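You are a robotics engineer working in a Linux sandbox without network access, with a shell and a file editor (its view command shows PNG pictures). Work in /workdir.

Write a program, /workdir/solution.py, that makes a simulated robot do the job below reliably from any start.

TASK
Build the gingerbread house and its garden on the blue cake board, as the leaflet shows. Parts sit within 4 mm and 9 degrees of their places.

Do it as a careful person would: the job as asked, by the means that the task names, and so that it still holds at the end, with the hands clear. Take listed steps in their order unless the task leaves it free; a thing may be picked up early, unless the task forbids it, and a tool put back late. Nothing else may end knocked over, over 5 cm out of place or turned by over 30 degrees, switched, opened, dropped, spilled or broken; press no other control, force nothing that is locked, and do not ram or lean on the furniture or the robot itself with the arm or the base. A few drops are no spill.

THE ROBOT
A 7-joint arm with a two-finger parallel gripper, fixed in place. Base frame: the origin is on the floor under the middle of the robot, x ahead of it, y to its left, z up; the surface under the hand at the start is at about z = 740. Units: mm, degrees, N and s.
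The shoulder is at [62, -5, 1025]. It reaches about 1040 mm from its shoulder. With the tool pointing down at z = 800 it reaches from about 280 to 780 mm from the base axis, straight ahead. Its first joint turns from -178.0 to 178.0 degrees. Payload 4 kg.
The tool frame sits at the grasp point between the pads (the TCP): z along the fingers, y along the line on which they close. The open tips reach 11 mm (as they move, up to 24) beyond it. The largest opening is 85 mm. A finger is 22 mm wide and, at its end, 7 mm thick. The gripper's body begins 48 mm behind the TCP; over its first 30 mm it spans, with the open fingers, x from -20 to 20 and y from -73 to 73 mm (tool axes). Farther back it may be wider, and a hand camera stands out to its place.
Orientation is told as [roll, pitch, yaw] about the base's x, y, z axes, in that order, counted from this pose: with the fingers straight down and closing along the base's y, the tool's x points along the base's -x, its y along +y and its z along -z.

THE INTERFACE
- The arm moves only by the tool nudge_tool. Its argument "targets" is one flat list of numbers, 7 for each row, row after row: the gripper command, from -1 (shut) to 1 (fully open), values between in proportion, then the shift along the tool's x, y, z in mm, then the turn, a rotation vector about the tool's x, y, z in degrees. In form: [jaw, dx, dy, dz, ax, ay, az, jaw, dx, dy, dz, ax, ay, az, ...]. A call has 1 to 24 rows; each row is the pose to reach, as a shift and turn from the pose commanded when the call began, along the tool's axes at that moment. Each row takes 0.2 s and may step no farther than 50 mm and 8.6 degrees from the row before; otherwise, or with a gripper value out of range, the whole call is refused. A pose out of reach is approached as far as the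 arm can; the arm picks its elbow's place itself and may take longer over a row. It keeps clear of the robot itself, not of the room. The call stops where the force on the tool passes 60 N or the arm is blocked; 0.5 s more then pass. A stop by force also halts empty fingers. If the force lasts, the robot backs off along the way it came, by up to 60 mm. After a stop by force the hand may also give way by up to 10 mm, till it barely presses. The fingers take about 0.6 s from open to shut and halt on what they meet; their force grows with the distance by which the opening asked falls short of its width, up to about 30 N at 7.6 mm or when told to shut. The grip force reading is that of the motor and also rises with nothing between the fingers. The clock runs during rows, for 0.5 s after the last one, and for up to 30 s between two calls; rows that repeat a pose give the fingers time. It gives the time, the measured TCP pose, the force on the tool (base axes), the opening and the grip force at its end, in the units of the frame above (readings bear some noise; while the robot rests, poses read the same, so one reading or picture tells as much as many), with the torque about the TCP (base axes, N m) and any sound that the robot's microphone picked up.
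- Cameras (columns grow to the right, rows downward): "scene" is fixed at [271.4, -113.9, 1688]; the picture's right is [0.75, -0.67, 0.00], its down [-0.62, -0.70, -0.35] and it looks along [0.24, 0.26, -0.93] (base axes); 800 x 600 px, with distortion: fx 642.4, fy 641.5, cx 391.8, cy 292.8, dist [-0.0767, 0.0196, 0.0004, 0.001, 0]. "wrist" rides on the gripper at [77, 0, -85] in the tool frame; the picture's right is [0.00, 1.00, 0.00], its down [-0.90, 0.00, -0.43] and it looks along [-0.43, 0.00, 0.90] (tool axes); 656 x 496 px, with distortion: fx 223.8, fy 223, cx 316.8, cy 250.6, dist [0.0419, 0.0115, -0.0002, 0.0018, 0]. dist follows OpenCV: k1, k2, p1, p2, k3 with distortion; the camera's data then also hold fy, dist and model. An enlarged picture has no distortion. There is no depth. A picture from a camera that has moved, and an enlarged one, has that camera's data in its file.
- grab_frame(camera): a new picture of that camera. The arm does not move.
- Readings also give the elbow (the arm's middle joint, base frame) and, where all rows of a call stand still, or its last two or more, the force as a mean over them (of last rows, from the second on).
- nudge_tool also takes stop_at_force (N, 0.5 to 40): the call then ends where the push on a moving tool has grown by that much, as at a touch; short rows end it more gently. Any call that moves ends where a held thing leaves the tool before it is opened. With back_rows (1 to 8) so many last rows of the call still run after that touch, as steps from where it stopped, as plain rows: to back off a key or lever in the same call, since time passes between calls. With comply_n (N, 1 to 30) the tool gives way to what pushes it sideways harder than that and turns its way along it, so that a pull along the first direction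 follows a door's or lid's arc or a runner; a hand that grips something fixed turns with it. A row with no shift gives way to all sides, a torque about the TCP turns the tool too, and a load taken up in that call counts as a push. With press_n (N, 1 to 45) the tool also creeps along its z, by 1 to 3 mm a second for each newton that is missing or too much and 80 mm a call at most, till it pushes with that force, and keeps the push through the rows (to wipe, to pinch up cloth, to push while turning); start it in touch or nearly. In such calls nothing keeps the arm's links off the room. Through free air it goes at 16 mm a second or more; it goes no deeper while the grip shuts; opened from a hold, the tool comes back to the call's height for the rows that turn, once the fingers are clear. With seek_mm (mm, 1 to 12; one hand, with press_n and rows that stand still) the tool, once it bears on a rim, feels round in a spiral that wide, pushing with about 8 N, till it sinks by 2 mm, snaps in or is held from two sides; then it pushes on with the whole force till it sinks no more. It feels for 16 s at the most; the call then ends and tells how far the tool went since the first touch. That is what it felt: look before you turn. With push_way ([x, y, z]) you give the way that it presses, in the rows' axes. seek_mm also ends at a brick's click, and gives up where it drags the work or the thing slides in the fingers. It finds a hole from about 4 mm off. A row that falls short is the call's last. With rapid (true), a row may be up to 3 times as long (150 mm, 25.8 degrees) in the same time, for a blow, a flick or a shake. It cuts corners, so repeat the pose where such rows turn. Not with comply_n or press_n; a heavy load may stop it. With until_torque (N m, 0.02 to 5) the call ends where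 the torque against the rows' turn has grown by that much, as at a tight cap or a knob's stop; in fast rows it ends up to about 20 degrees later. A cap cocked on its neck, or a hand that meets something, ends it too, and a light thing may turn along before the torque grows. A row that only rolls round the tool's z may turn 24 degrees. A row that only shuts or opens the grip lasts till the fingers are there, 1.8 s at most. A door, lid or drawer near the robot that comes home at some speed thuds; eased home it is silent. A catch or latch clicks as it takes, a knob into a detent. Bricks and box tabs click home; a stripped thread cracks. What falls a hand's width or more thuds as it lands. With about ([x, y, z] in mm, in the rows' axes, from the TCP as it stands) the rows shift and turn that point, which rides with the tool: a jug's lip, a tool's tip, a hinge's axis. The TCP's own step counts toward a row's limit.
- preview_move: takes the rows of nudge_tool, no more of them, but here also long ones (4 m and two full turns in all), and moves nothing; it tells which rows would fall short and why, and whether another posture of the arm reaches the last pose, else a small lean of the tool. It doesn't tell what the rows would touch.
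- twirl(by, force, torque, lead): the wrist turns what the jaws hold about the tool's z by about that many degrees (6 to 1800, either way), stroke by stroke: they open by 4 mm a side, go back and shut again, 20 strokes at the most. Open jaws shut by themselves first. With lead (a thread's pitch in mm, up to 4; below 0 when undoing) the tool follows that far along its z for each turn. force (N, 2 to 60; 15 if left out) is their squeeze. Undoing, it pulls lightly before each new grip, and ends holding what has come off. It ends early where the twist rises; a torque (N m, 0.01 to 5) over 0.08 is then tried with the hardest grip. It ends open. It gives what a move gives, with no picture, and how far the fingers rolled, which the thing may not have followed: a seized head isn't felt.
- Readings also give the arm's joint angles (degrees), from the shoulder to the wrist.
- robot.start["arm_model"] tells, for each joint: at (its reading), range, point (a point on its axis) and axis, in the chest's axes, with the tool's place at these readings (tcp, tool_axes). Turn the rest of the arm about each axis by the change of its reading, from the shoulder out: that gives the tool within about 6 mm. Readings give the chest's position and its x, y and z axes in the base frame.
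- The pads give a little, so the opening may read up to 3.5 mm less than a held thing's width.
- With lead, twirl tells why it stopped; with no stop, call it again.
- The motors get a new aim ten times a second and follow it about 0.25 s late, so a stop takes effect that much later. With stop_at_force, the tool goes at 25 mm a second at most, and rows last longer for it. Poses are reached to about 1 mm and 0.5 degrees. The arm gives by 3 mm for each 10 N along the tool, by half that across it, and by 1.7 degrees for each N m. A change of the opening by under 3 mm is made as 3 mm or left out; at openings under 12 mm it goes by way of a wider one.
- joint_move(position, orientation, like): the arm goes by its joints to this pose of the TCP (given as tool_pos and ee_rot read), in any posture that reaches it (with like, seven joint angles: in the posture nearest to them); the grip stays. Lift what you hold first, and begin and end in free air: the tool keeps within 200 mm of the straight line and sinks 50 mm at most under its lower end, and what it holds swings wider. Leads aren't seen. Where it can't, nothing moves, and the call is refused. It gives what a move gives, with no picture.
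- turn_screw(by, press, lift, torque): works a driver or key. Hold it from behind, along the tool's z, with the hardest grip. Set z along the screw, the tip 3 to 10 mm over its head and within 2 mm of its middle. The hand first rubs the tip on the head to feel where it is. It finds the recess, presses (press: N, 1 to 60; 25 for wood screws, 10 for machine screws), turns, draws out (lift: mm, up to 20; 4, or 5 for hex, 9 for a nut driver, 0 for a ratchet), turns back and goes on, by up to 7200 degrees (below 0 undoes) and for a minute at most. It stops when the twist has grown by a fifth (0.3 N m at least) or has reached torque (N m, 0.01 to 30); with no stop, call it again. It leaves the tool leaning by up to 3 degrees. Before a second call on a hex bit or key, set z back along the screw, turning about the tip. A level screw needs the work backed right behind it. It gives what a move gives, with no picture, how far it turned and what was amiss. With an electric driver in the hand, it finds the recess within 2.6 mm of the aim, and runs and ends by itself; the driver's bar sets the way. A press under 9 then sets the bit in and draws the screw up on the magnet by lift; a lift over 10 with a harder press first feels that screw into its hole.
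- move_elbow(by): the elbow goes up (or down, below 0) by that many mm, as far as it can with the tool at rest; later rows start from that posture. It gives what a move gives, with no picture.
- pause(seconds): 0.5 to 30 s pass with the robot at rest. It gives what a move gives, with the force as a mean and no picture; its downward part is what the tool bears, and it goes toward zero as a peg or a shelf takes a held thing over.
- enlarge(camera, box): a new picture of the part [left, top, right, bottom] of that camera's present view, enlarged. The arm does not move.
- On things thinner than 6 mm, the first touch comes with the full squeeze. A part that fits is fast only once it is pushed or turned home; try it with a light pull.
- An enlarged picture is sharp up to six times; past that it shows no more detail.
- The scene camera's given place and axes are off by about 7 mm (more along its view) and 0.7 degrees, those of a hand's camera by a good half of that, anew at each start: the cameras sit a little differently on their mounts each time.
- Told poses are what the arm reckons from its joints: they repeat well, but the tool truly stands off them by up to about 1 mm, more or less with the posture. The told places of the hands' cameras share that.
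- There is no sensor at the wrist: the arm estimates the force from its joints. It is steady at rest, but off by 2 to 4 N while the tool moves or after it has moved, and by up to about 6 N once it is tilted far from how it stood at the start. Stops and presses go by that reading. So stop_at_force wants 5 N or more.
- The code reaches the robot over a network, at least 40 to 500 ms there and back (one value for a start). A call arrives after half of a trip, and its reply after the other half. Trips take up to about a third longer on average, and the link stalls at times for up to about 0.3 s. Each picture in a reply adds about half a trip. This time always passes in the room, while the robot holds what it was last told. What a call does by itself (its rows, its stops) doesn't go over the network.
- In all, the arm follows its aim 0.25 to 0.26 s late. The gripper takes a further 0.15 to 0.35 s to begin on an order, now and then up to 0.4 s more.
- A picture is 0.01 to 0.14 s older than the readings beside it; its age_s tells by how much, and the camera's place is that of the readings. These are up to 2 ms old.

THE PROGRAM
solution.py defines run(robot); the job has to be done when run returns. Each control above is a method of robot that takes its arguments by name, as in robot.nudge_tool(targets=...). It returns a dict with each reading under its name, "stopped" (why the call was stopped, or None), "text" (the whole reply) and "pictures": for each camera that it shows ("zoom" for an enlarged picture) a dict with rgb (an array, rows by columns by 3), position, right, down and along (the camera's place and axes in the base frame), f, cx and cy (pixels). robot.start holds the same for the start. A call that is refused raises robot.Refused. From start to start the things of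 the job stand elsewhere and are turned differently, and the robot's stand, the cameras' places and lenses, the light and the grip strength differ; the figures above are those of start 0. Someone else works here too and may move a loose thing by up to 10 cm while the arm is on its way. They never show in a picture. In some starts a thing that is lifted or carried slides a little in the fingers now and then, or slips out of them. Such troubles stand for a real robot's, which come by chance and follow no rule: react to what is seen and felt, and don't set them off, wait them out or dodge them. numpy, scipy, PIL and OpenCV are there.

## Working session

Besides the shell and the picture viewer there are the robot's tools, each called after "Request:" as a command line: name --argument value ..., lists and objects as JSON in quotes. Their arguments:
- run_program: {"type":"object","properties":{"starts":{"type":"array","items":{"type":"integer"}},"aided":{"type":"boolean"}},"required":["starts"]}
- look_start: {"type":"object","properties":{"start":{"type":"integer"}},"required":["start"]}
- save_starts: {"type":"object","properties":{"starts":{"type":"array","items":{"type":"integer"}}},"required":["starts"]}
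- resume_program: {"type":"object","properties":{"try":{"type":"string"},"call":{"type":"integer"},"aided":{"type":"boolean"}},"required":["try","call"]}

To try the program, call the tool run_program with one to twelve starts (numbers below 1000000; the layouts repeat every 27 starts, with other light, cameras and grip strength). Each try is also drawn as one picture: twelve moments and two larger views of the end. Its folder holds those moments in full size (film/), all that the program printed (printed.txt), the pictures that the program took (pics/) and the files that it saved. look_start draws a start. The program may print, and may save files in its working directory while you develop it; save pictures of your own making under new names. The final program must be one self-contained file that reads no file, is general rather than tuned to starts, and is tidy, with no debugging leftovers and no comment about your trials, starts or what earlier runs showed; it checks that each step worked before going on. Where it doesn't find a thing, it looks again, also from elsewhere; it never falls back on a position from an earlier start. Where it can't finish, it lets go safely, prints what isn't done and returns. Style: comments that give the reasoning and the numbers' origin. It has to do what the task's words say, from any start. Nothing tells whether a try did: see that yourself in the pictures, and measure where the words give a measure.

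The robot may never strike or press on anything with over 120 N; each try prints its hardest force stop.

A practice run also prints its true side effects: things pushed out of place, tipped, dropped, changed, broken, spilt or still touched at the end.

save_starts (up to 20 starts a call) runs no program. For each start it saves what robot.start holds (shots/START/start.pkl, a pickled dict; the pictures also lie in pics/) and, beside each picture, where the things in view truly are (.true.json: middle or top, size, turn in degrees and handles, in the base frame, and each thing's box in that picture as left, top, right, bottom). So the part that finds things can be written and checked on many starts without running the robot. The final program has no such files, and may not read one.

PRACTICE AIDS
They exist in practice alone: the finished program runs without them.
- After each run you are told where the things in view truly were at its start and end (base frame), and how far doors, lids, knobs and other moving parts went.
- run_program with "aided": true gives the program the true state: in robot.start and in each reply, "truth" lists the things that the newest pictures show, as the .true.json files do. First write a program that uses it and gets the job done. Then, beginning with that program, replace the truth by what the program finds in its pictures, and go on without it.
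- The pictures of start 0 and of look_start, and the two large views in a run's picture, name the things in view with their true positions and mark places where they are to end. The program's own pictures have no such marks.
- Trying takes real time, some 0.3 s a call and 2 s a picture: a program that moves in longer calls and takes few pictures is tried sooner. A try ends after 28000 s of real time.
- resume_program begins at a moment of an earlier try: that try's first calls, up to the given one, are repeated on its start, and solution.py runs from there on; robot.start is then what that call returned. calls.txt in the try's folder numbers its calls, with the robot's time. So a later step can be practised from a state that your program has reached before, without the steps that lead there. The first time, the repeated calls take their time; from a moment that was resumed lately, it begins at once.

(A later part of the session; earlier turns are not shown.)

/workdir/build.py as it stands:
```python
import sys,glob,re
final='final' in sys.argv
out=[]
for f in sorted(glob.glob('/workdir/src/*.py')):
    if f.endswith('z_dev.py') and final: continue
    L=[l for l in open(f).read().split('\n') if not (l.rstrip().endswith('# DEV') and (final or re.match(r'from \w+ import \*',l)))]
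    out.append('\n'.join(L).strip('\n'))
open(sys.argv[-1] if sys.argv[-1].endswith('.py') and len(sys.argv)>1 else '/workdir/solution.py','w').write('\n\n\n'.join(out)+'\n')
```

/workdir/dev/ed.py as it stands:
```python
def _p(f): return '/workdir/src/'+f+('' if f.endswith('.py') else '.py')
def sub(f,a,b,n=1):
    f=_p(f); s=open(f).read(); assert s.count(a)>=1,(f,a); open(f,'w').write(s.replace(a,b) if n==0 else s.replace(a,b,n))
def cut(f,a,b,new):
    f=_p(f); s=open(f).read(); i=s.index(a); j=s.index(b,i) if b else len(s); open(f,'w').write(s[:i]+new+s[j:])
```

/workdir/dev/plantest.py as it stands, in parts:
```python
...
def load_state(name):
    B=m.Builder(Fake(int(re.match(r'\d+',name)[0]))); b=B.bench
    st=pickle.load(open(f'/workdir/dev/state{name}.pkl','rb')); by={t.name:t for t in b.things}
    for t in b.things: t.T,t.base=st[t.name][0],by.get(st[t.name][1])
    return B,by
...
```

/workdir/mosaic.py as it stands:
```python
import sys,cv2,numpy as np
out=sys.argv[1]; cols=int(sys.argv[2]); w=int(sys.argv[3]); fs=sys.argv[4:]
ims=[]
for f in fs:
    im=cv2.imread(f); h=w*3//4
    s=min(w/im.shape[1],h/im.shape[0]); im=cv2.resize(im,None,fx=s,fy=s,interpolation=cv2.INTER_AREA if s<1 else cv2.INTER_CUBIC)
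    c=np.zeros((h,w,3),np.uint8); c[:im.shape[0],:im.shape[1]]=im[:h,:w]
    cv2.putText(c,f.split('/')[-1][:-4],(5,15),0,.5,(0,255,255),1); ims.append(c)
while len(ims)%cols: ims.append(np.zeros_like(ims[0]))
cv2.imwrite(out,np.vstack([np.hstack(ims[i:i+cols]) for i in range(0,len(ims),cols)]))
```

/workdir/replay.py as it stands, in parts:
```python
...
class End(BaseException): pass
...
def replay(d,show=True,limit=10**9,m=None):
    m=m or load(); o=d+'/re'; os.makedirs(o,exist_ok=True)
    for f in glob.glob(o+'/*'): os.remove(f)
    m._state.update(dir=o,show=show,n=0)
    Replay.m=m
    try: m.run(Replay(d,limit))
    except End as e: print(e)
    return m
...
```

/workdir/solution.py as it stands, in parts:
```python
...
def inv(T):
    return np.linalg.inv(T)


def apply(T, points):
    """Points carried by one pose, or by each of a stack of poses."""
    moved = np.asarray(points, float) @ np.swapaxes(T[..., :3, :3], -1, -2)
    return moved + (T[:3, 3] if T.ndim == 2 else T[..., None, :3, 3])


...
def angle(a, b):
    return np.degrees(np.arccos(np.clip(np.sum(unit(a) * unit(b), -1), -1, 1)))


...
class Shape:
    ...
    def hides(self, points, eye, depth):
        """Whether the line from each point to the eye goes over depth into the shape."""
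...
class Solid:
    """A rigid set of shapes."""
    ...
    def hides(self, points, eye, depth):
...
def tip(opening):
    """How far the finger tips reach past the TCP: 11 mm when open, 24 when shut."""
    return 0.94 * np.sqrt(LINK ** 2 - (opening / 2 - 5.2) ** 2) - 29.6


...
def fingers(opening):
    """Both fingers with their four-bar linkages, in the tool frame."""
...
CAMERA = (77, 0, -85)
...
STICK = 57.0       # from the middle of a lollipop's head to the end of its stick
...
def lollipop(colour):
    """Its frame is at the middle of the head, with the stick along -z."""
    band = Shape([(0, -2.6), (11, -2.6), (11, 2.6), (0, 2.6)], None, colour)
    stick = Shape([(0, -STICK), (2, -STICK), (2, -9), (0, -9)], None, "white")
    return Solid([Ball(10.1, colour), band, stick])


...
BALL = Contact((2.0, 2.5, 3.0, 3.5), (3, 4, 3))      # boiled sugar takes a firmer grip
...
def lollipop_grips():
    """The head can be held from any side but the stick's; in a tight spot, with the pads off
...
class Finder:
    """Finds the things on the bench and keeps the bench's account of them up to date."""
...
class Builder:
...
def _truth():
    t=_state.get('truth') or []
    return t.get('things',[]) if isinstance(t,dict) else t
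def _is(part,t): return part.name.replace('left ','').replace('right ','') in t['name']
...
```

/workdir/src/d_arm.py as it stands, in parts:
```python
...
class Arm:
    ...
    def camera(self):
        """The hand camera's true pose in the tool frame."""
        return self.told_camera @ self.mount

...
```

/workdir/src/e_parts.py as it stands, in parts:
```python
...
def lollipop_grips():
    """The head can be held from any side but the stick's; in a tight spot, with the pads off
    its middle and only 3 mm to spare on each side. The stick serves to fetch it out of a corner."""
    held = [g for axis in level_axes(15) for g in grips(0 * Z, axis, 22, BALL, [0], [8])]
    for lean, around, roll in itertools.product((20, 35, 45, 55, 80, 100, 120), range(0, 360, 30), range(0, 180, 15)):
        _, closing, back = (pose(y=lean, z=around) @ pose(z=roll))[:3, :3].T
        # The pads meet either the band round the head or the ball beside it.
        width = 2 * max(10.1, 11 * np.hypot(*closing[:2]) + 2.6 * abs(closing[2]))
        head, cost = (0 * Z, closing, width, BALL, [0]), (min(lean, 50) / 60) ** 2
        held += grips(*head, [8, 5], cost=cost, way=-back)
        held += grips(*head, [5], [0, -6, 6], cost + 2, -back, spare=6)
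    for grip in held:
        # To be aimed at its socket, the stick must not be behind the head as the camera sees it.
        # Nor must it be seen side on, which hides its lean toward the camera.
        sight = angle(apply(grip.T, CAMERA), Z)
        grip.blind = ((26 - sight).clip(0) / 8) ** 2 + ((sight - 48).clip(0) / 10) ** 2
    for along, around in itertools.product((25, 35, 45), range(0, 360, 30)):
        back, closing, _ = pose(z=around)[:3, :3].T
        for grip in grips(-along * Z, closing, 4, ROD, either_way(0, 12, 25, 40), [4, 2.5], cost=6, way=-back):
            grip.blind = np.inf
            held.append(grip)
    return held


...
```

View /tmp/m.jpg

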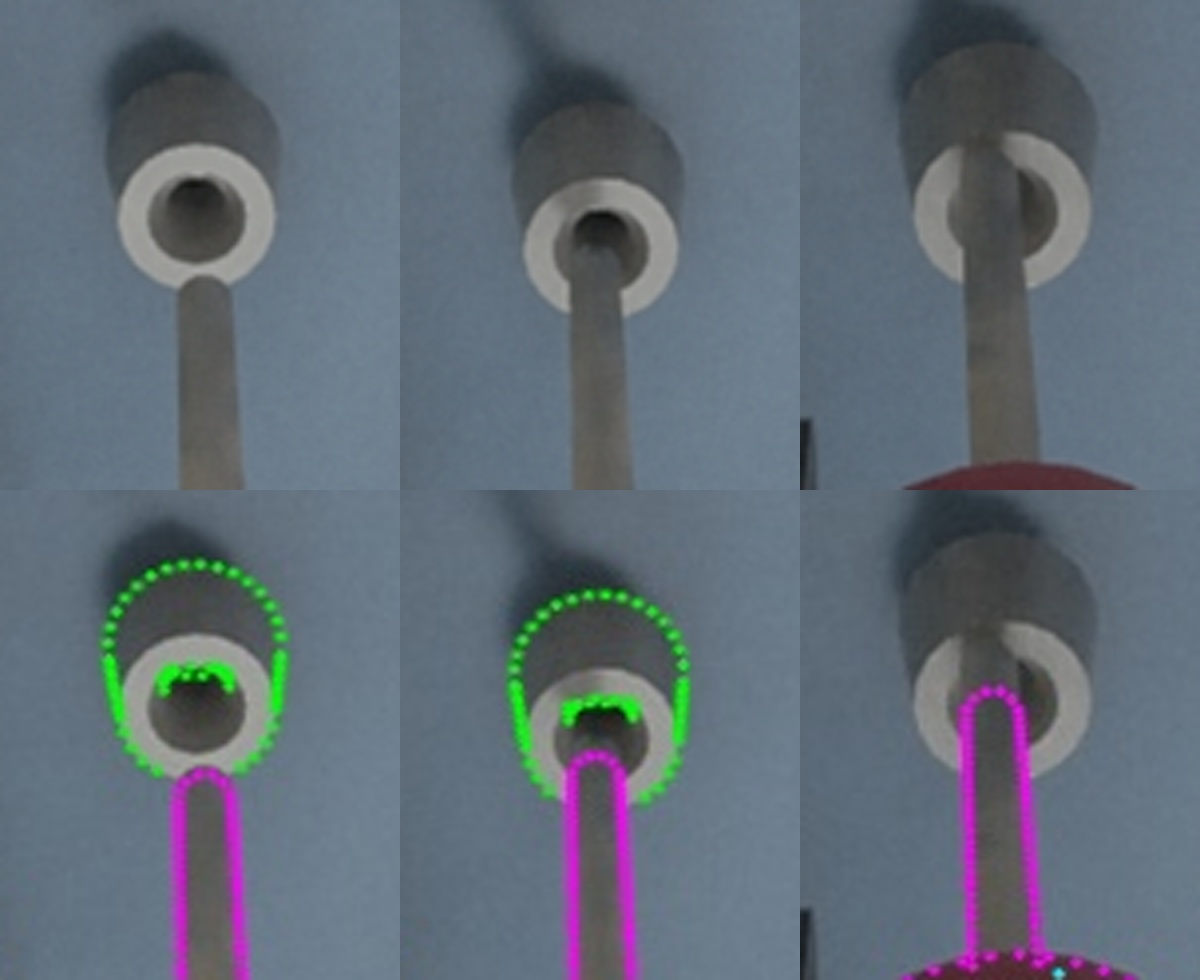

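```bash
cd /workdir && awk -F'[][/]' '$2>=525 && $2<=560' runs/042_start205/log.txt | grep -v "board" | cut -c1-170; python replay.py runs/042_start205 275 2>&1 | tail -1; ls runs/042_start205/re | tail -12
```

```text
[526/99]    arm [577.2, -68.4, 852.3] [0.0, -20.1, 99.8] o33.2 g0.0 F[0.1, 0.6, 1.7] q[-12, 46, 11, 78, -27, 69, -47]   [-0.03  0.39  0.35  0.07 -0.1   0.19]
[529/99]    arm [453.0, -90.5, 853.3] [-0.2, -20.2, 99.9] o33.2 g0.1 F[0.6, 2.4, 1.5] q[-18, 35, 12, 102, -26, 59, -35]   [-0.12  0.15 -0.03  0.23 -0.2   0.09]
[529/100] study red lollipop q0.87/0.69 s0.57 n228 at [ 541.1 -110.4  761.8] ypr [-133.1  -80.     0.1] true-est [-0.8  0.3  0.5] tilt 80/80 yaw 136.0/-133
[535/102]    arm [514.1, -90.4, 845.1] [-1.6, -17.7, -176.2] o33.2 g0.2 F[-0.7, -1.0, 2.3] q[-10, 45, -1, 80, 4, 73, 12]   [ 0.17 -0.23 -0.27 -0.12 -0.06 -0.13]
[539/102]    arm [559.3, -90.8, 819.4] [-6.8, -24.1, -116.6] o33.2 g0.1 F[1.2, -0.8, 1.4] q[-4, 53, -8, 73, 25, 75, 49]   [-0.08 -0.15  0.23 -0.08  0.01  0.01]
[539/102] confirm red lollipop q0.88/0.54 s0.62 n98 at [ 541.4 -110.5  761.3] ypr [-133.1  -80.1    0.1]
[539/102] take true-est [-0.4 -0.   0.4] tilt 80/80 yaw 136.0/-133
[542/102]    arm [547.3, -104.4, 778.0] [-6.8, -24.1, -116.6] o33.2 g0.1 F[3.2, 1.4, 1.9] q[-5, 55, -8, 77, 26, 68, 47]   [ 0.51  0.29  0.09 -0.06  0.09  0.07]
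[543/102]    arm [547.3, -104.4, 778.1] [-6.8, -24.1, -116.6] o22.4 g3.4 F[3.1, 1.4, 1.9] q[-5, 55, -8, 77, 26, 68, 47]   [ 0.37  0.22 -0.02 -0.06  0.08  0.06]
[543/102] pinch 22.60 2.00 22.40 3.40
[547/102]    arm [507.5, 24.6, 885.9] [42.8, -6.0, -168.0] o22.4 g2.9 F[0.9, -0.7, 2.9] q[37, 41, 12, 97, 36, 65, -34]   [-0.01  0.38 -0.35 -0.13  0.07 -0.16]
[552/102]    arm [467.7, 153.0, 856.3] [20.5, 52.2, 162.0] o22.4 g2.9 F[0.0, 0.3, 1.7] q[79, 48, 34, 118, 51, 40, -127]   [ 0.27  0.49  0.37 -0.07 -0.16 -0.16]
[553/102]    arm [467.8, 153.1, 856.5] [20.5, 52.2, 161.9] o22.4 g3.3 F[-0.1, 0.9, 1.9] q[70, 45, 21, 117, 60, 48, -134]   [ 0.41  0.3   0.18 -0.14 -0.17 -0.09]
[553/102] hold q0.85/0.79 s0.60 n61 [-1.82  0.47 -0.56 -2.3   1.07 -3.42] true-est [-0.9  0.3  0.8] tilt 4/4 yaw 33.0/137
[555/102]    arm [467.6, 152.6, 843.7] [13.6, 52.2, 156.4] o22.4 g3.3 F[-1.0, 0.0, 2.5] q[71, 45, 23, 120, 63, 42, -142]   [-0.41  0.5   0.44 -0.1  -0.03 -0.13]
[555/102] hold q0.84/0.69 s0.42 n51 [-1.73  0.37 -0.68  0.25  2.42  0.39] true-est [-0.3  2.   1.2] tilt 0/5 yaw 33.0/137
[555/103] off by 0.60 4.61
[557/103]    arm [468.7, 153.3, 844.2] [19.6, 49.9, 161.3] o22.4 g3.8 F[0.3, 1.2, 2.2] q[69, 45, 20, 117, 59, 46, -133]   [ 0.02  0.17  0.08  0.34 -0.    0.02]
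[557/103] hold q0.88/0.78 s0.45 n43 [-1.7   0.35 -0.7   0.54  2.45  0.8 ] true-est [-0.5  2.4  0.6] tilt 4/1 yaw 33.0/137
[557/103] off by 0.25 0.78
[559/103]    arm [469.3, 153.7, 843.0] [20.3, 49.6, 161.8] o22.4 g3.2 F[-1.3, 0.7, 2.0] q[68, 45, 20, 117, 59, 46, -132]   [ 0.06 -0.23  0.22  0.36 -0.13 -0.02]
[560/103]    arm [469.3, 153.9, 833.5] [20.2, 49.8, 161.7] o22.4 g2.8 F[0.2, -0.3, 5.2] q[69, 47, 20, 117, 59, 45, -134]   [ 0.86 -0.14 -0.56  0.38  0.03  0.11]
[560/103] hold q0.83/0.62 s0.33 n33 [-0.87  0.08 -0.27  0.14  1.51  0.22] true-est [0.4 2.3 4. ] tilt 6/1 yaw 32.0/137
[560/104] slid q0.87/0.75 s0.47 n54 [ 2.74  0.65 -5.56 -1.7  -1.41 -2.35] true-est [-2.8  1.2 -2.1] tilt 6/5 yaw 32.0/136
[560/104] SETBACK red lollipop it has missed its socket
limit
083_study_red_lollipop.jpg
084_take_red_lollipop.jpg
085_put_red_lollipop.jpg
086_put_red_lollipop.jpg
087_put_red_lollipop.jpg
088_push.jpg
089_stock.jpg
090_stock.jpg
091_stock.jpg
092_put_red_lollipop.jpg
093_put_red_lollipop.jpg
log.txt
```

```bash
cd /workdir && python mosaic.py /tmp/m.jpg 3 560 runs/042_start205/re/08[5-7]*.jpg
```

```text
(no output)
```

View /tmp/m.jpg

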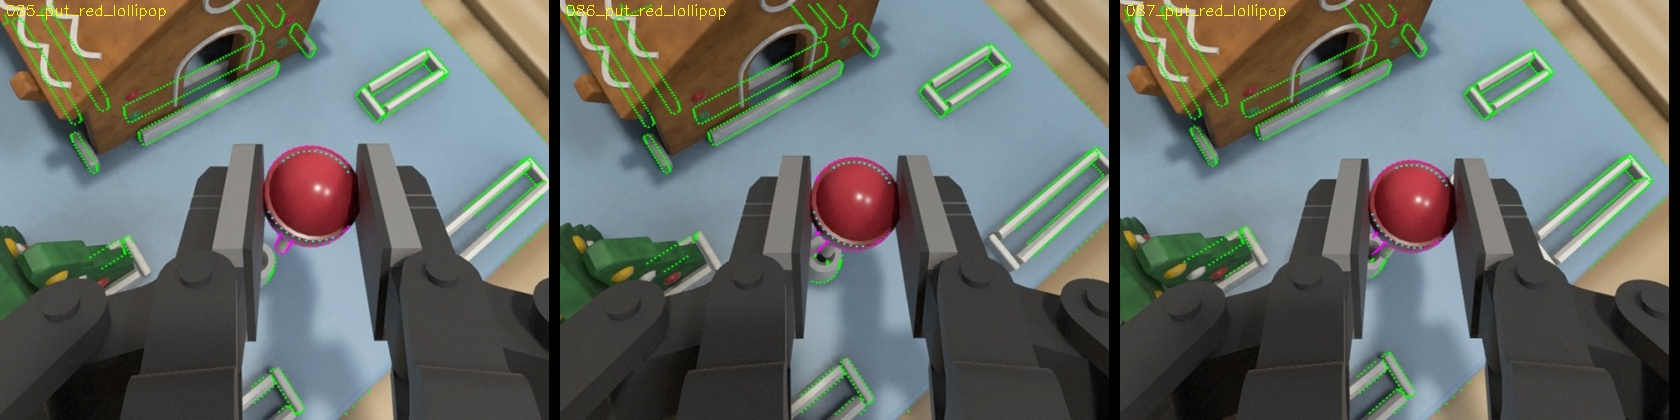

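```bash
cd /workdir && awk -F'[][/]' '$2>=415 && $2<=440' runs/042_start204/log.txt | grep -v "board q" | cut -c1-170 | head -14; grep -h -A12 "plan .* lollipop" runs/03[3-9]*/log.txt runs/04*/log.txt | grep "pinch" | awk '{print $3,$4,$5,$6}' | sort | awk '{k=$1" "$2; a[k]=a[k]" "$3"/"$4} END{for(k in a) print k":"a[k]}' | sort | sed 's/0\// /g; s/\([0-9]\.[0-9]\)0/\1/g' | cut -c1-400; sed -n 140,147p src/b_models.py
```

```text
[415/64]    arm [499.0, 396.8, 848.5] [0.1, -19.8, -140.0] o33.2 g0.0 F[-0.3, 0.0, -0.4] q[43, 67, 6, 33, -5, 100, 0]   [ 0.57 -0.07  0.39 -0.1   0.2   0.  ]
[415/65] study yellow lollipop q1.00/1.00 s0.65 n212 at [520.2 487.3 751.4] ypr [  22.   -88.8 -175.7] true-est [ 0.1 -0.6 -1.1] tilt 92/91 yaw 116.0/22
[415/77] plan yellow lollipop 14.62 flat holder w 21.71 tilts 8.76 24.23
[432/77]    arm [511.2, 483.2, 814.6] [-4.4, 7.7, 175.9] o33.2 g0.1 F[-0.2, 2.2, -0.4] q[56, 55, 17, 65, -13, 54, -44]   [-0.29 -0.15 -0.21 -0.02  0.12  0.05]
[432/77] confirm yellow lollipop q1.00/1.00 s0.57 n86 at [519.9 487.2 751.8] ypr [ 26.3 -89.1 179.7]
[432/77] take true-est [-0.2 -0.5 -0.7] tilt 92/91 yaw 116.0/26
[435/77]    arm [517.5, 486.0, 770.1] [-4.4, 7.7, 175.9] o33.2 g0.0 F[1.0, 0.4, -0.7] q[56, 59, 16, 65, -14, 50, -44]   [ 0.18 -0.15  0.33 -0.16 -0.21 -0.17]
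[436/77]    arm [517.1, 486.0, 770.3] [-4.7, 8.1, 175.9] o21.1 g14.6 F[0.8, 1.3, -0.4] q[56, 58, 16, 66, -14, 49, -44]   [-0.22 -0.11  0.01  0.15  0.21 -0.19]
[436/77] pinch 21.71 2.00 21.10 14.60
[438/77]    arm [514.0, 481.3, 841.3] [-4.9, 7.2, 179.0] o19.5 g0.1 F[0.8, 1.8, -0.5] q[54, 52, 15, 64, -12, 57, -41] stopped in row 5: the held thing left the tool; the 
[438/77] SETBACK yellow lollipop the arm was stopped: stopped in row 5: the held thing left the tool; the commanded pose is now the measured one
[438/77] MOVED yellow lollipop [496.0, 480.0, 752.0] 130.00 91 pic 66
[438/77] hold q0.13/0.06 s0.04 n36 [ 0.1   0.17 -0.08 -0.12 -0.14  0.18] true-est [-71.   -7.5   4.7] tilt 91/91 yaw 130.0/5
[439/77]    arm [514.2, 481.2, 841.1] [-4.9, 7.2, 179.0] o19.5 g0.1 F[0.7, 1.9, -0.3] q[54, 52, 15, 64, -12, 57, -41]   [ 0.18  0.12  0.21  0.    0.   -0.  ]
20.2 2.0: 20.6 7.6 20.7 4.4 20.7 6.7
20.95 2.0: 20.7 3.3 20.7 3.6 20.7 5.2 20.8 3.9 20.9 4.2
21.65 2.0: 20.4 0.8 20.9 20.7 21.7 2.7
21.65 2.5: 20.4 2.3
21.71 2.0: 21.1 14.6 21.2 4.1 21.6 2.8 21.6 3.2 21.6 3.6 21.6 5.4 21.7 4.5 21.7 5.0
22 2.0: 21.9 4.8 22.0 16.8 22.0 3.4 22.0 4.0 22.0 4.3 22.0 5.2 22.0 5.6 22.0 5.8 22.0 6.7 22.1 11.9 22.1 2.7 22.1 3.5 22.1 3.6 22.1 6.9 22.1 7.4 22.3 4.2 22.3 4.6 22.3 6.0 22.3 6.8 22.4 3.2 22.4 3.4 22.4 3.5 22.4 3.8 22.4 3.8 22.4 4.4 22.4 4.5 22.4 4.7 22.4 4.7 22.4 5.1 22.4 5.1 22.4 5.1 22.4 5.1 22.4 5.4 22.4 5.5 22.4 5.5 22.4 6.2 22.4 6.2 22.4 6.5 22.4 6.5 22.5 4.3 22.5 4.7 22.6 6.0
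22.0 2.0: 21.8 11.0 21.9 4.3 22.0 4.8 22.0 4.8 22.0 5.9 22.0 6.1 22.0 6.5 22.0 9.8 22.1 4.4 22.1 4.7 22.1 7.1 22.4 6.0 22.4 9.4 22.5 4.4 22.6 9.9
22.2 2.0: 22.0 13.3 22.1 5.3
22.55 2.0: 22.4 2.8 22.4 3.6 22.6 3.4
22.6 2.0: 22.4 2.6 22.4 2.8 22.4 2.8 22.4 2.9 22.4 3.1 22.4 3.1 22.4 3.2 22.4 3.2 22.4 3.4 22.4 4.1 22.4 4.5 22.4 4.9 22.4 9.8 22.5 3.1 22.5 3.4 22.5 3.7 22.5 4.0 22.5 4.2
22.61 2.0: 22.3 4.0 22.5 3.0
4 0.75: 4.0 8.3
                 block(-16.2, 16.2, -11.2, 11.2, 33.3, 36.5, "white")])


def lollipop(colour):
    """Its frame is at the middle of the head, with the stick along -z."""
    band = Shape([(0, -2.6), (11, -2.6), (11, 2.6), (0, 2.6)], None, colour)
    stick = Shape([(0, -STICK), (2, -STICK), (2, -9), (0, -9)], None, "white")
    return Solid([Ball(10.1, colour), band, stick])
```

```bash
cd /workdir && mkdir -p holds && cat > dev/dumpholds.py <<'E'
"""replay a run with its own program and keep what each look at a held part had to go by"""
import sys,os,pickle,importlib.util,numpy as np
sys.path.insert(0,'/workdir')
import replay as R
d=sys.argv[1].rstrip('/')
sp=importlib.util.spec_from_file_location('sol',d+'/solution.py'); m=importlib.util.module_from_spec(sp); sp.loader.exec_module(m)
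out=[]; old=m.Finder.check_hold; n=[0,None]
def hook(self,view,pushed=False):
    b=self.bench; p=b.held
    if n[1] is not b.grip or n[2] is not p: n[:]=[n[0]+1,b.grip,p]
    r=dict(run=d[5:],take=n[0],name=p.name,pushed=pushed,rgb=view.rgb,f=view.f,c=view.centre,T=view.T.copy(),cast=view.cast,opening=self.arm.opening,camera=self.arm.camera,
           gripped=b.gripped.copy(),before=b.in_hand.copy(),grip=(b.grip.T,b.grip.width,b.grip.pivot),things={t.name:(None if t.T is None else t.T.copy()) for t in b.things},
           truth=[t for t in m._truth() if m._is(p,t)])
    ok=old(self,view,pushed); r['after']=b.in_hand.copy()
    if p.kind.round: out.append(r)
    return ok
n.append(None); m.Finder.check_hold=hook
put=m.Builder.take
def take(self,part,grip):
    if part.name=='figure': raise R.End('enough')
    return put(self,part,grip)
m.Builder.take=take
R.replay(d,show=False,m=m)
pickle.dump(out,open('/workdir/holds/'+d[5:]+'.pkl','wb')); print(d,len(out))
E
ls -d runs/042_* runs/041_* runs/040_start1{08,09,12,16} runs/039_* runs/035_start{98,78,62} runs/037_start92 | xargs -P2 -n1 python dev/dumpholds.py > /tmp/dump.log 2>&1; grep runs/ /tmp/dump.log | tr '\n' ' '
```

```text
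Still running in the background as job /tmp/bash_jobs.1000/cc44bb03da67 (pid 26673).
```

```bash
cd /workdir && sed -n 1,62p src/b_models.py; grep -n "def hides" -A22 src/a_geom.py | tail -26; grep -n "def apply" -A8 src/a_geom.py; grep -n "^def inv" -A6 src/a_geom.py
```

```text
from a_geom import *  # DEV

# ------------------------------------------------------------------ the hand

PAD = 7.0          # a finger's thickness at its end
LINK = 57.1        # the length of the links on which a finger swings


def tip(opening):
    """How far the finger tips reach past the TCP: 11 mm when open, 24 when shut."""
    return 0.94 * np.sqrt(LINK ** 2 - (opening / 2 - 5.2) ** 2) - 29.6


def link(a, b, radius):
    """The outline of a bar with round ends."""
    way = np.degrees(np.arctan2(b[1] - a[1], b[0] - a[0]))
    return arc(a, radius, way + 90, way + 270, 4) + arc(b, radius, way - 90, way + 90, 4)


@lru_cache(maxsize=None)
def fingers(opening):
    """Both fingers with their four-bar linkages, in the tool frame."""
    y, z = opening / 2, tip(opening)
    swing = 33.4 - np.degrees(np.arcsin((y - 5.2) / LINK))
    knee = arc((30.6, -83.1), 31.8, swing, swing, 1)[0]
    pad = [(-11, z - 37.5), (11, z - 37.5), *arc((7, z - 4), 4, 0, 90, 3), *arc((-7, z - 4), 4, 90, 180, 3)]
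    back = [(y + 5, z - 5), (y + 13, z - 5), (y + 15, z - 36), (y + 27, z - 45), (y + 25, z - 56), (y + 5, z - 46)]
    bars = ((back, 7.5), (link((y + 7.8, z - 44.4), (12.7, -76.6), 6.5), 18.5),
            (link((y + 25.7, z - 50.9), knee, 6.5), 13.5), (link(knee, (30.6, -83.1), 8), 13.5))
    shapes = []
    for side in (-1, 1):
        shapes.append(Shape(pad, PAD / 2, None, pose((0, side * (y + PAD / 2), 0))))
        shapes += [Shape(outline, half, None, pose(z=90 * side)) for outline, half in bars]
    return Solid(shapes)


# The gripper's base, the wrist, the hand camera and the module behind it.
WRIST = Solid([
    Shape([(0, -66), (20, -66), (39, -80), (39, -145), (48, -150), (48, -330), (0, -330)], None, None),
    block(35, 103, -20, 20, -125, -76, None),
    block(35, 80, -48, 48, -175, -140, None),
])
WRIST_LENGTH = 310     # from the TCP to the middle of the wrist
CAMERA = (77, 0, -85)


@lru_cache(maxsize=None)
def finger_tips(opening):
    """Points on the rims of the pads' ends."""
    rim = [*arc((7, -4), 4, 0, 90, 2), (3.5, 0), (0, 0), (11, -9), (11, -14), (11, -19)]
    return np.array([(sx * x, sy * (opening / 2 + y), tip(opening) + z)
                     for x, z in rim for y in (0, PAD / 2, PAD) for sx in (-1, 1) for sy in (-1, 1)])


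@lru_cache(maxsize=None)
def hand_points(opening):
    return np.r_[fingers(opening).skin(5)[0], WRIST.skin(12)[0]]


# ------------------------------------------------------------------ the kit
# Sizes are those of the kit's parts. A plate's frame is at the middle of its foot,
# with z up and y through its thickness.
181-        e = apply(self.back, eye)
182-        p, m, rim = self._straight_edges(e)
--
287:    def hides(self, points, eye, depth):
288-        way = unit(eye - points)
289-        along = np.sum((self.middle - points) * way, 1).clip(0)
290-        miss = np.linalg.norm(points + way * along[:, None] - self.middle, axis=1)
291-        i = np.flatnonzero(miss < self.radius + max(0, -depth))
292-        hidden = np.zeros(len(points), bool)
293-        for s in self.shapes if len(i) else []:
294-            hidden[i] |= s.hides(points[i], eye, depth)
295-        return hidden
296-
297-    @lru_cache(maxsize=None)
298-    def skin(self, step):
299-        """Surface points and their colours."""
300-        sets = [s.skin(step) for s in self.shapes]
301-        points = np.concatenate(sets)
302-        colours = np.concatenate([np.full(len(p), s.colour) for p, s in zip(sets, self.shapes)])
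303-        outer = self.distance(points, 1) > -0.8
304-        return points[outer], colours[outer]
305-
306-    @lru_cache(maxsize=None)
307-    def patches(self, count):
308-        """So many points spread evenly over the surface, with their normals and colours."""
309-        points, colours = self.skin(max(1.0, self.radius / 40))
41:def apply(T, points):
42-    """Points carried by one pose, or by each of a stack of poses."""
43-    moved = np.asarray(points, float) @ np.swapaxes(T[..., :3, :3], -1, -2)
44-    return moved + (T[:3, 3] if T.ndim == 2 else T[..., None, :3, 3])
45-
46-
47-def shifted(T, by):
48-    T = T.copy()
49-    T[..., :3, 3] += by
37:def inv(T):
38-    return np.linalg.inv(T)
39-
40-
41-def apply(T, points):
42-    """Points carried by one pose, or by each of a stack of poses."""
43-    moved = np.asarray(points, float) @ np.swapaxes(T[..., :3, :3], -1, -2)
```

```bash
cd /workdir && python - <<'E'
import solution as s, numpy as np
from solution import *
L=lollipop('red'); head=Solid(L.shapes[:2]); seen=set()
ring=np.array([(0,0,-STICK)]+[(4*np.cos(a),4*np.sin(a),-STICK) for a in np.arange(6)*np.pi/3])
for g in lollipop_grips():
    if g.contact is not BALL or abs(g.pivot[0,3])>1: continue
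    d=-inv(g.T)[:3,2]; ln=angle(d,Z); ph=np.degrees(np.arctan2(abs(d[1]),d[0])); bite=tip(g.width)-g.pivot[2,3]
    k=(round(ln),round(ph) if ln>1 else 0,round(bite))
    if k in seen or ln>60 or k[2]!=8 or (ph<75 and ln>1): continue
    seen.add(k); P=apply(inv(g.T),ring); cam=np.array(CAMERA,float)
    f=fingers(22).hides(P,cam,-1.0); h=head.hides(ring,apply(g.T,cam),0)
    print(k,'w%.1f blind %.1f sight %.0f'%(g.width,g.blind,angle(apply(g.T,CAMERA),Z)),'fingers',f.astype(int),'head',h.astype(int))
E
```

```text
(0, 0, 8) w22.0 blind 0.0 sight 37 fingers [0 0 0 0 0 0 0] head [0 0 0 0 0 0 0]
(20, 180, 8) w22.0 blind 1.2 sight 17 fingers [0 0 0 0 0 0 0] head [0 1 1 0 0 0 1]
(20, 165, 8) w22.4 blind 0.8 sight 19 fingers [0 0 0 0 0 0 0] head [0 1 1 0 0 0 0]
(20, 150, 8) w22.6 blind 0.2 sight 22 fingers [0 0 0 0 0 0 0] head [0 0 0 0 0 0 0]
(20, 135, 8) w22.6 blind 0.0 sight 27 fingers [0 0 0 0 0 0 0] head [0 0 0 0 0 0 0]
(20, 120, 8) w22.6 blind 0.0 sight 32 fingers [0 0 0 0 0 0 0] head [0 0 0 0 0 0 0]
(20, 105, 8) w22.5 blind 0.0 sight 37 fingers [0 0 0 0 0 0 0] head [0 0 0 0 0 0 0]
(20, 75, 8) w22.5 blind 0.0 sight 46 fingers [0 0 0 0 0 0 0] head [0 0 0 0 0 0 0]
(20, 90, 8) w22.5 blind 0.0 sight 42 fingers [0 0 0 0 0 0 0] head [0 0 0 0 0 0 0]
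(35, 180, 8) w22.0 blind 8.7 sight 2 fingers [0 0 0 0 0 0 0] head [1 1 1 1 1 1 1]
(35, 165, 8) w22.5 blind 4.4 sight 9 fingers [0 0 0 0 0 0 0] head [1 1 1 1 1 1 1]
(35, 150, 8) w22.6 blind 1.1 sight 18 fingers [1 1 1 0 1 1 1] head [0 0 1 1 0 0 0]
(35, 135, 8) w22.2 blind 0.0 sight 26 fingers [1 1 1 1 1 1 1] head [0 0 0 0 0 0 0]
(35, 120, 8) w21.7 blind 0.0 sight 34 fingers [0 0 1 1 0 0 0] head [0 0 0 0 0 0 0]
(35, 105, 8) w21.2 blind 0.0 sight 42 fingers [0 0 0 0 0 0 0] head [0 0 0 0 0 0 0]
(35, 75, 8) w21.2 blind 0.6 sight 56 fingers [0 0 0 0 0 0 0] head [0 0 0 0 0 0 0]
(35, 90, 8) w21.0 blind 0.0 sight 49 fingers [0 0 0 0 0 0 0] head [0 0 0 0 0 0 0]
(45, 180, 8) w22.0 blind 5.3 sight 8 fingers [0 0 0 0 0 0 0] head [1 1 1 1 1 1 1]
(45, 165, 8) w22.6 blind 2.9 sight 12 fingers [0 0 0 0 0 1 1] head [1 1 1 1 1 1 0]
(45, 150, 8) w22.4 blind 0.4 sight 21 fingers [1 1 1 1 1 1 1] head [0 0 0 0 0 0 0]
(45, 135, 8) w21.7 blind 0.0 sight 30 fingers [1 1 1 1 1 1 1] head [0 0 0 0 0 0 0]
(45, 120, 8) w20.6 blind 0.0 sight 39 fingers [1 0 1 1 1 0 0] head [0 0 0 0 0 0 0]
(45, 105, 8) w20.2 blind 0.0 sight 48 fingers [0 0 0 0 0 0 0] head [0 0 0 0 0 0 0]
(45, 75, 8) w20.2 blind 2.3 sight 63 fingers [0 0 0 0 0 0 0] head [0 0 0 0 0 0 0]
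(45, 90, 8) w20.2 blind 0.6 sight 56 fingers [0 0 0 0 0 0 0] head [0 0 0 0 0 0 0]
(55, 180, 8) w22.0 blind 1.1 sight 18 fingers [0 0 0 0 0 0 0] head [0 0 0 1 1 1 0]
(55, 165, 8) w22.6 blind 0.5 sight 21 fingers [0 0 0 0 0 1 1] head [0 0 0 0 0 0 0]
(55, 150, 8) w22.2 blind 0.0 sight 28 fingers [1 1 1 1 1 1 1] head [0 0 0 0 0 0 0]
(55, 135, 8) w20.9 blind 0.0 sight 36 fingers [1 1 1 1 1 1 1] head [0 0 0 0 0 0 0]
(55, 120, 8) w20.2 blind 0.0 sight 45 fingers [0 0 0 1 0 0 0] head [0 0 0 0 0 0 0]
(55, 105, 8) w20.2 blind 0.4 sight 54 fingers [0 0 0 0 0 0 0] head [0 0 0 0 0 0 0]
(55, 75, 8) w20.2 blind 5.2 sight 71 fingers [0 0 0 0 0 0 0] head [0 0 0 0 0 0 0]
(55, 90, 8) w20.2 blind 2.2 sight 63 fingers [0 0 0 0 0 0 0] head [0 0 0 0 0 0 0]
```

```bash
cd /workdir && python - <<'E'
import sys; sys.path.insert(0,'/workdir/dev')
from ed import *
sub('e_parts.py','''        # The pads meet either the band round the head or the ball beside it.
        width = 2 * max(10.1, 11 * np.hypot(*closing[:2]) + 2.6 * abs(closing[2]))
        head, cost = (0 * Z, closing, width, BALL, [0]), (min(lean, 50) / 60) ** 2
''','''        # The pads meet either the band round the head or the ball beside it. More than 18 degrees
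        # off the band's plane, its edge may skid on them till the ball takes over, with that much less squeeze.
        width = 2 * max(10.1, 11 * np.hypot(*closing[:2]) + 2.6 * abs(closing[2]))
        skid = (width - 20.2) * (abs(closing[2]) > np.sin(np.radians(18)))
        head, cost = (0 * Z, closing, width, BALL, [0]), (min(lean, 50) / 60) ** 2 + 3 * skid
''')
sub('e_parts.py','''    for grip in held:
        # To be aimed at its socket, the stick must not be behind the head as the camera sees it.
        # Nor must it be seen side on, which hides its lean toward the camera.
        sight = angle(apply(grip.T, CAMERA), Z)
        grip.blind = ((26 - sight).clip(0) / 8) ** 2 + ((sight - 48).clip(0) / 10) ** 2
''','''    # To be aimed at its socket, the stick's end must not be behind a finger or the head as the
    # camera sees it. Nor must the stick be seen side on, which hides its lean toward the camera.
    ends = apply(inv([grip.T for grip in held]), [(x, y, -STICK) for x in (-2, 2) for y in (-2, 2)])
    hidden = fingers(22).hides(ends.reshape(-1, 3), np.array(CAMERA, float), -1).reshape(len(held), -1)
    for grip, share in zip(held, hidden.mean(1)):
        sight = angle(apply(grip.T, CAMERA), Z)
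        grip.blind = 8 * share + ((26 - sight).clip(0) / 8) ** 2 + ((sight - 48).clip(0) / 10) ** 2
''')
E
cat /tmp/dump.log | grep runs/ | wc -l; cat dev/plantest.py | head -40
```

```text
11
import sys,time,re; sys.path.insert(0,'/workdir')
from replay import *
m=load(); m._state['dir']='/tmp'
class Fake:
    Refused=Exception
    def __init__(s,n): s.start=pickle.load(open(f'/workdir/shots/{n}/start.pkl','rb'))
def load_state(name):
    B=m.Builder(Fake(int(re.match(r'\d+',name)[0]))); b=B.bench
    st=pickle.load(open(f'/workdir/dev/state{name}.pkl','rb')); by={t.name:t for t in b.things}
    for t in b.things: t.T,t.base=st[t.name][0],by.get(st[t.name][1])
    return B,by
def test(n):
    B,by=load_state(n); b=B.bench; P=B.planner; out=[]; t0=time.time()
    for p in b.parts:
        s=''
        for k in range(4):
            if p.T is None: s+='LOST'; break
            if b.in_place(p): break
            if p.base is p.holder and p.kind.flat: s='.'; break
            mv=P.plan(p); c=mv.cost; o=P.hindrance(p,c)
            if o:
                mv=P.aside(o); o.T=mv.base.T@mv.place; s+='(%s%.0f)'%(o.name[:3],mv.cost); continue
            if not mv: s+='FAIL'; break
            s+='%.0f'%c+('s' if mv.grip.width==4 else '')+('' if mv.base is b.board else '>')
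            p.T=mv.base.T@mv.place
        out.append(s); p.T,p.base=b.board.T@p.goal,b.board
    print('%3s'%n,' '.join('%3s'%o for o in out),' %.0fs'%(time.time()-t0),flush=True)
if __name__=='__main__':
    for n in sys.argv[1:]: test(n)
```

```bash
cd /workdir && cat /tmp/dump.log | tr '\n' ';' | cut -c1-1500; ls dev/state*.pkl | wc -l
```

```text
enough;runs/035_start62 10;enough;runs/035_start78 10;enough;runs/037_start92 6;looking again: the arm fell short of its aim;yellow lollipop: it has missed its socket;enough;runs/035_start98 17;enough;runs/039_start102 6;enough;runs/039_start106 6;enough;runs/039_start107 6;right side piece: it isn't where it was;enough;runs/039_start99 6;left roof: it has slipped out of the fingers;left roof: it isn't to be seen;left roof: it isn't to be seen;left roof: it isn't to be seen;enough;runs/039_start81 6;right roof: it isn't where it was;enough;runs/040_start109 6;red lollipop: the arm was stopped: stopped in row 5: the force on the tool changed by as much as was asked; the commanded pose now lies on the row's line, as far along as the tool got;enough;runs/040_start108 12;enough;runs/040_start112 8;enough;runs/040_start116 8;enough;runs/041_start113 6;enough;runs/041_start140 6;enough;runs/041_start33 6;enough;runs/041_start152 10;enough;runs/041_start43 6;right roof: it isn't where it was;enough;runs/042_start200 6;enough;runs/042_start201 6;enough;runs/042_start203 8;yellow lollipop: the arm was stopped: stopped in row 5: the held thing left the tool; the commanded pose is now the measured one;enough;runs/042_start204 9;
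21
```

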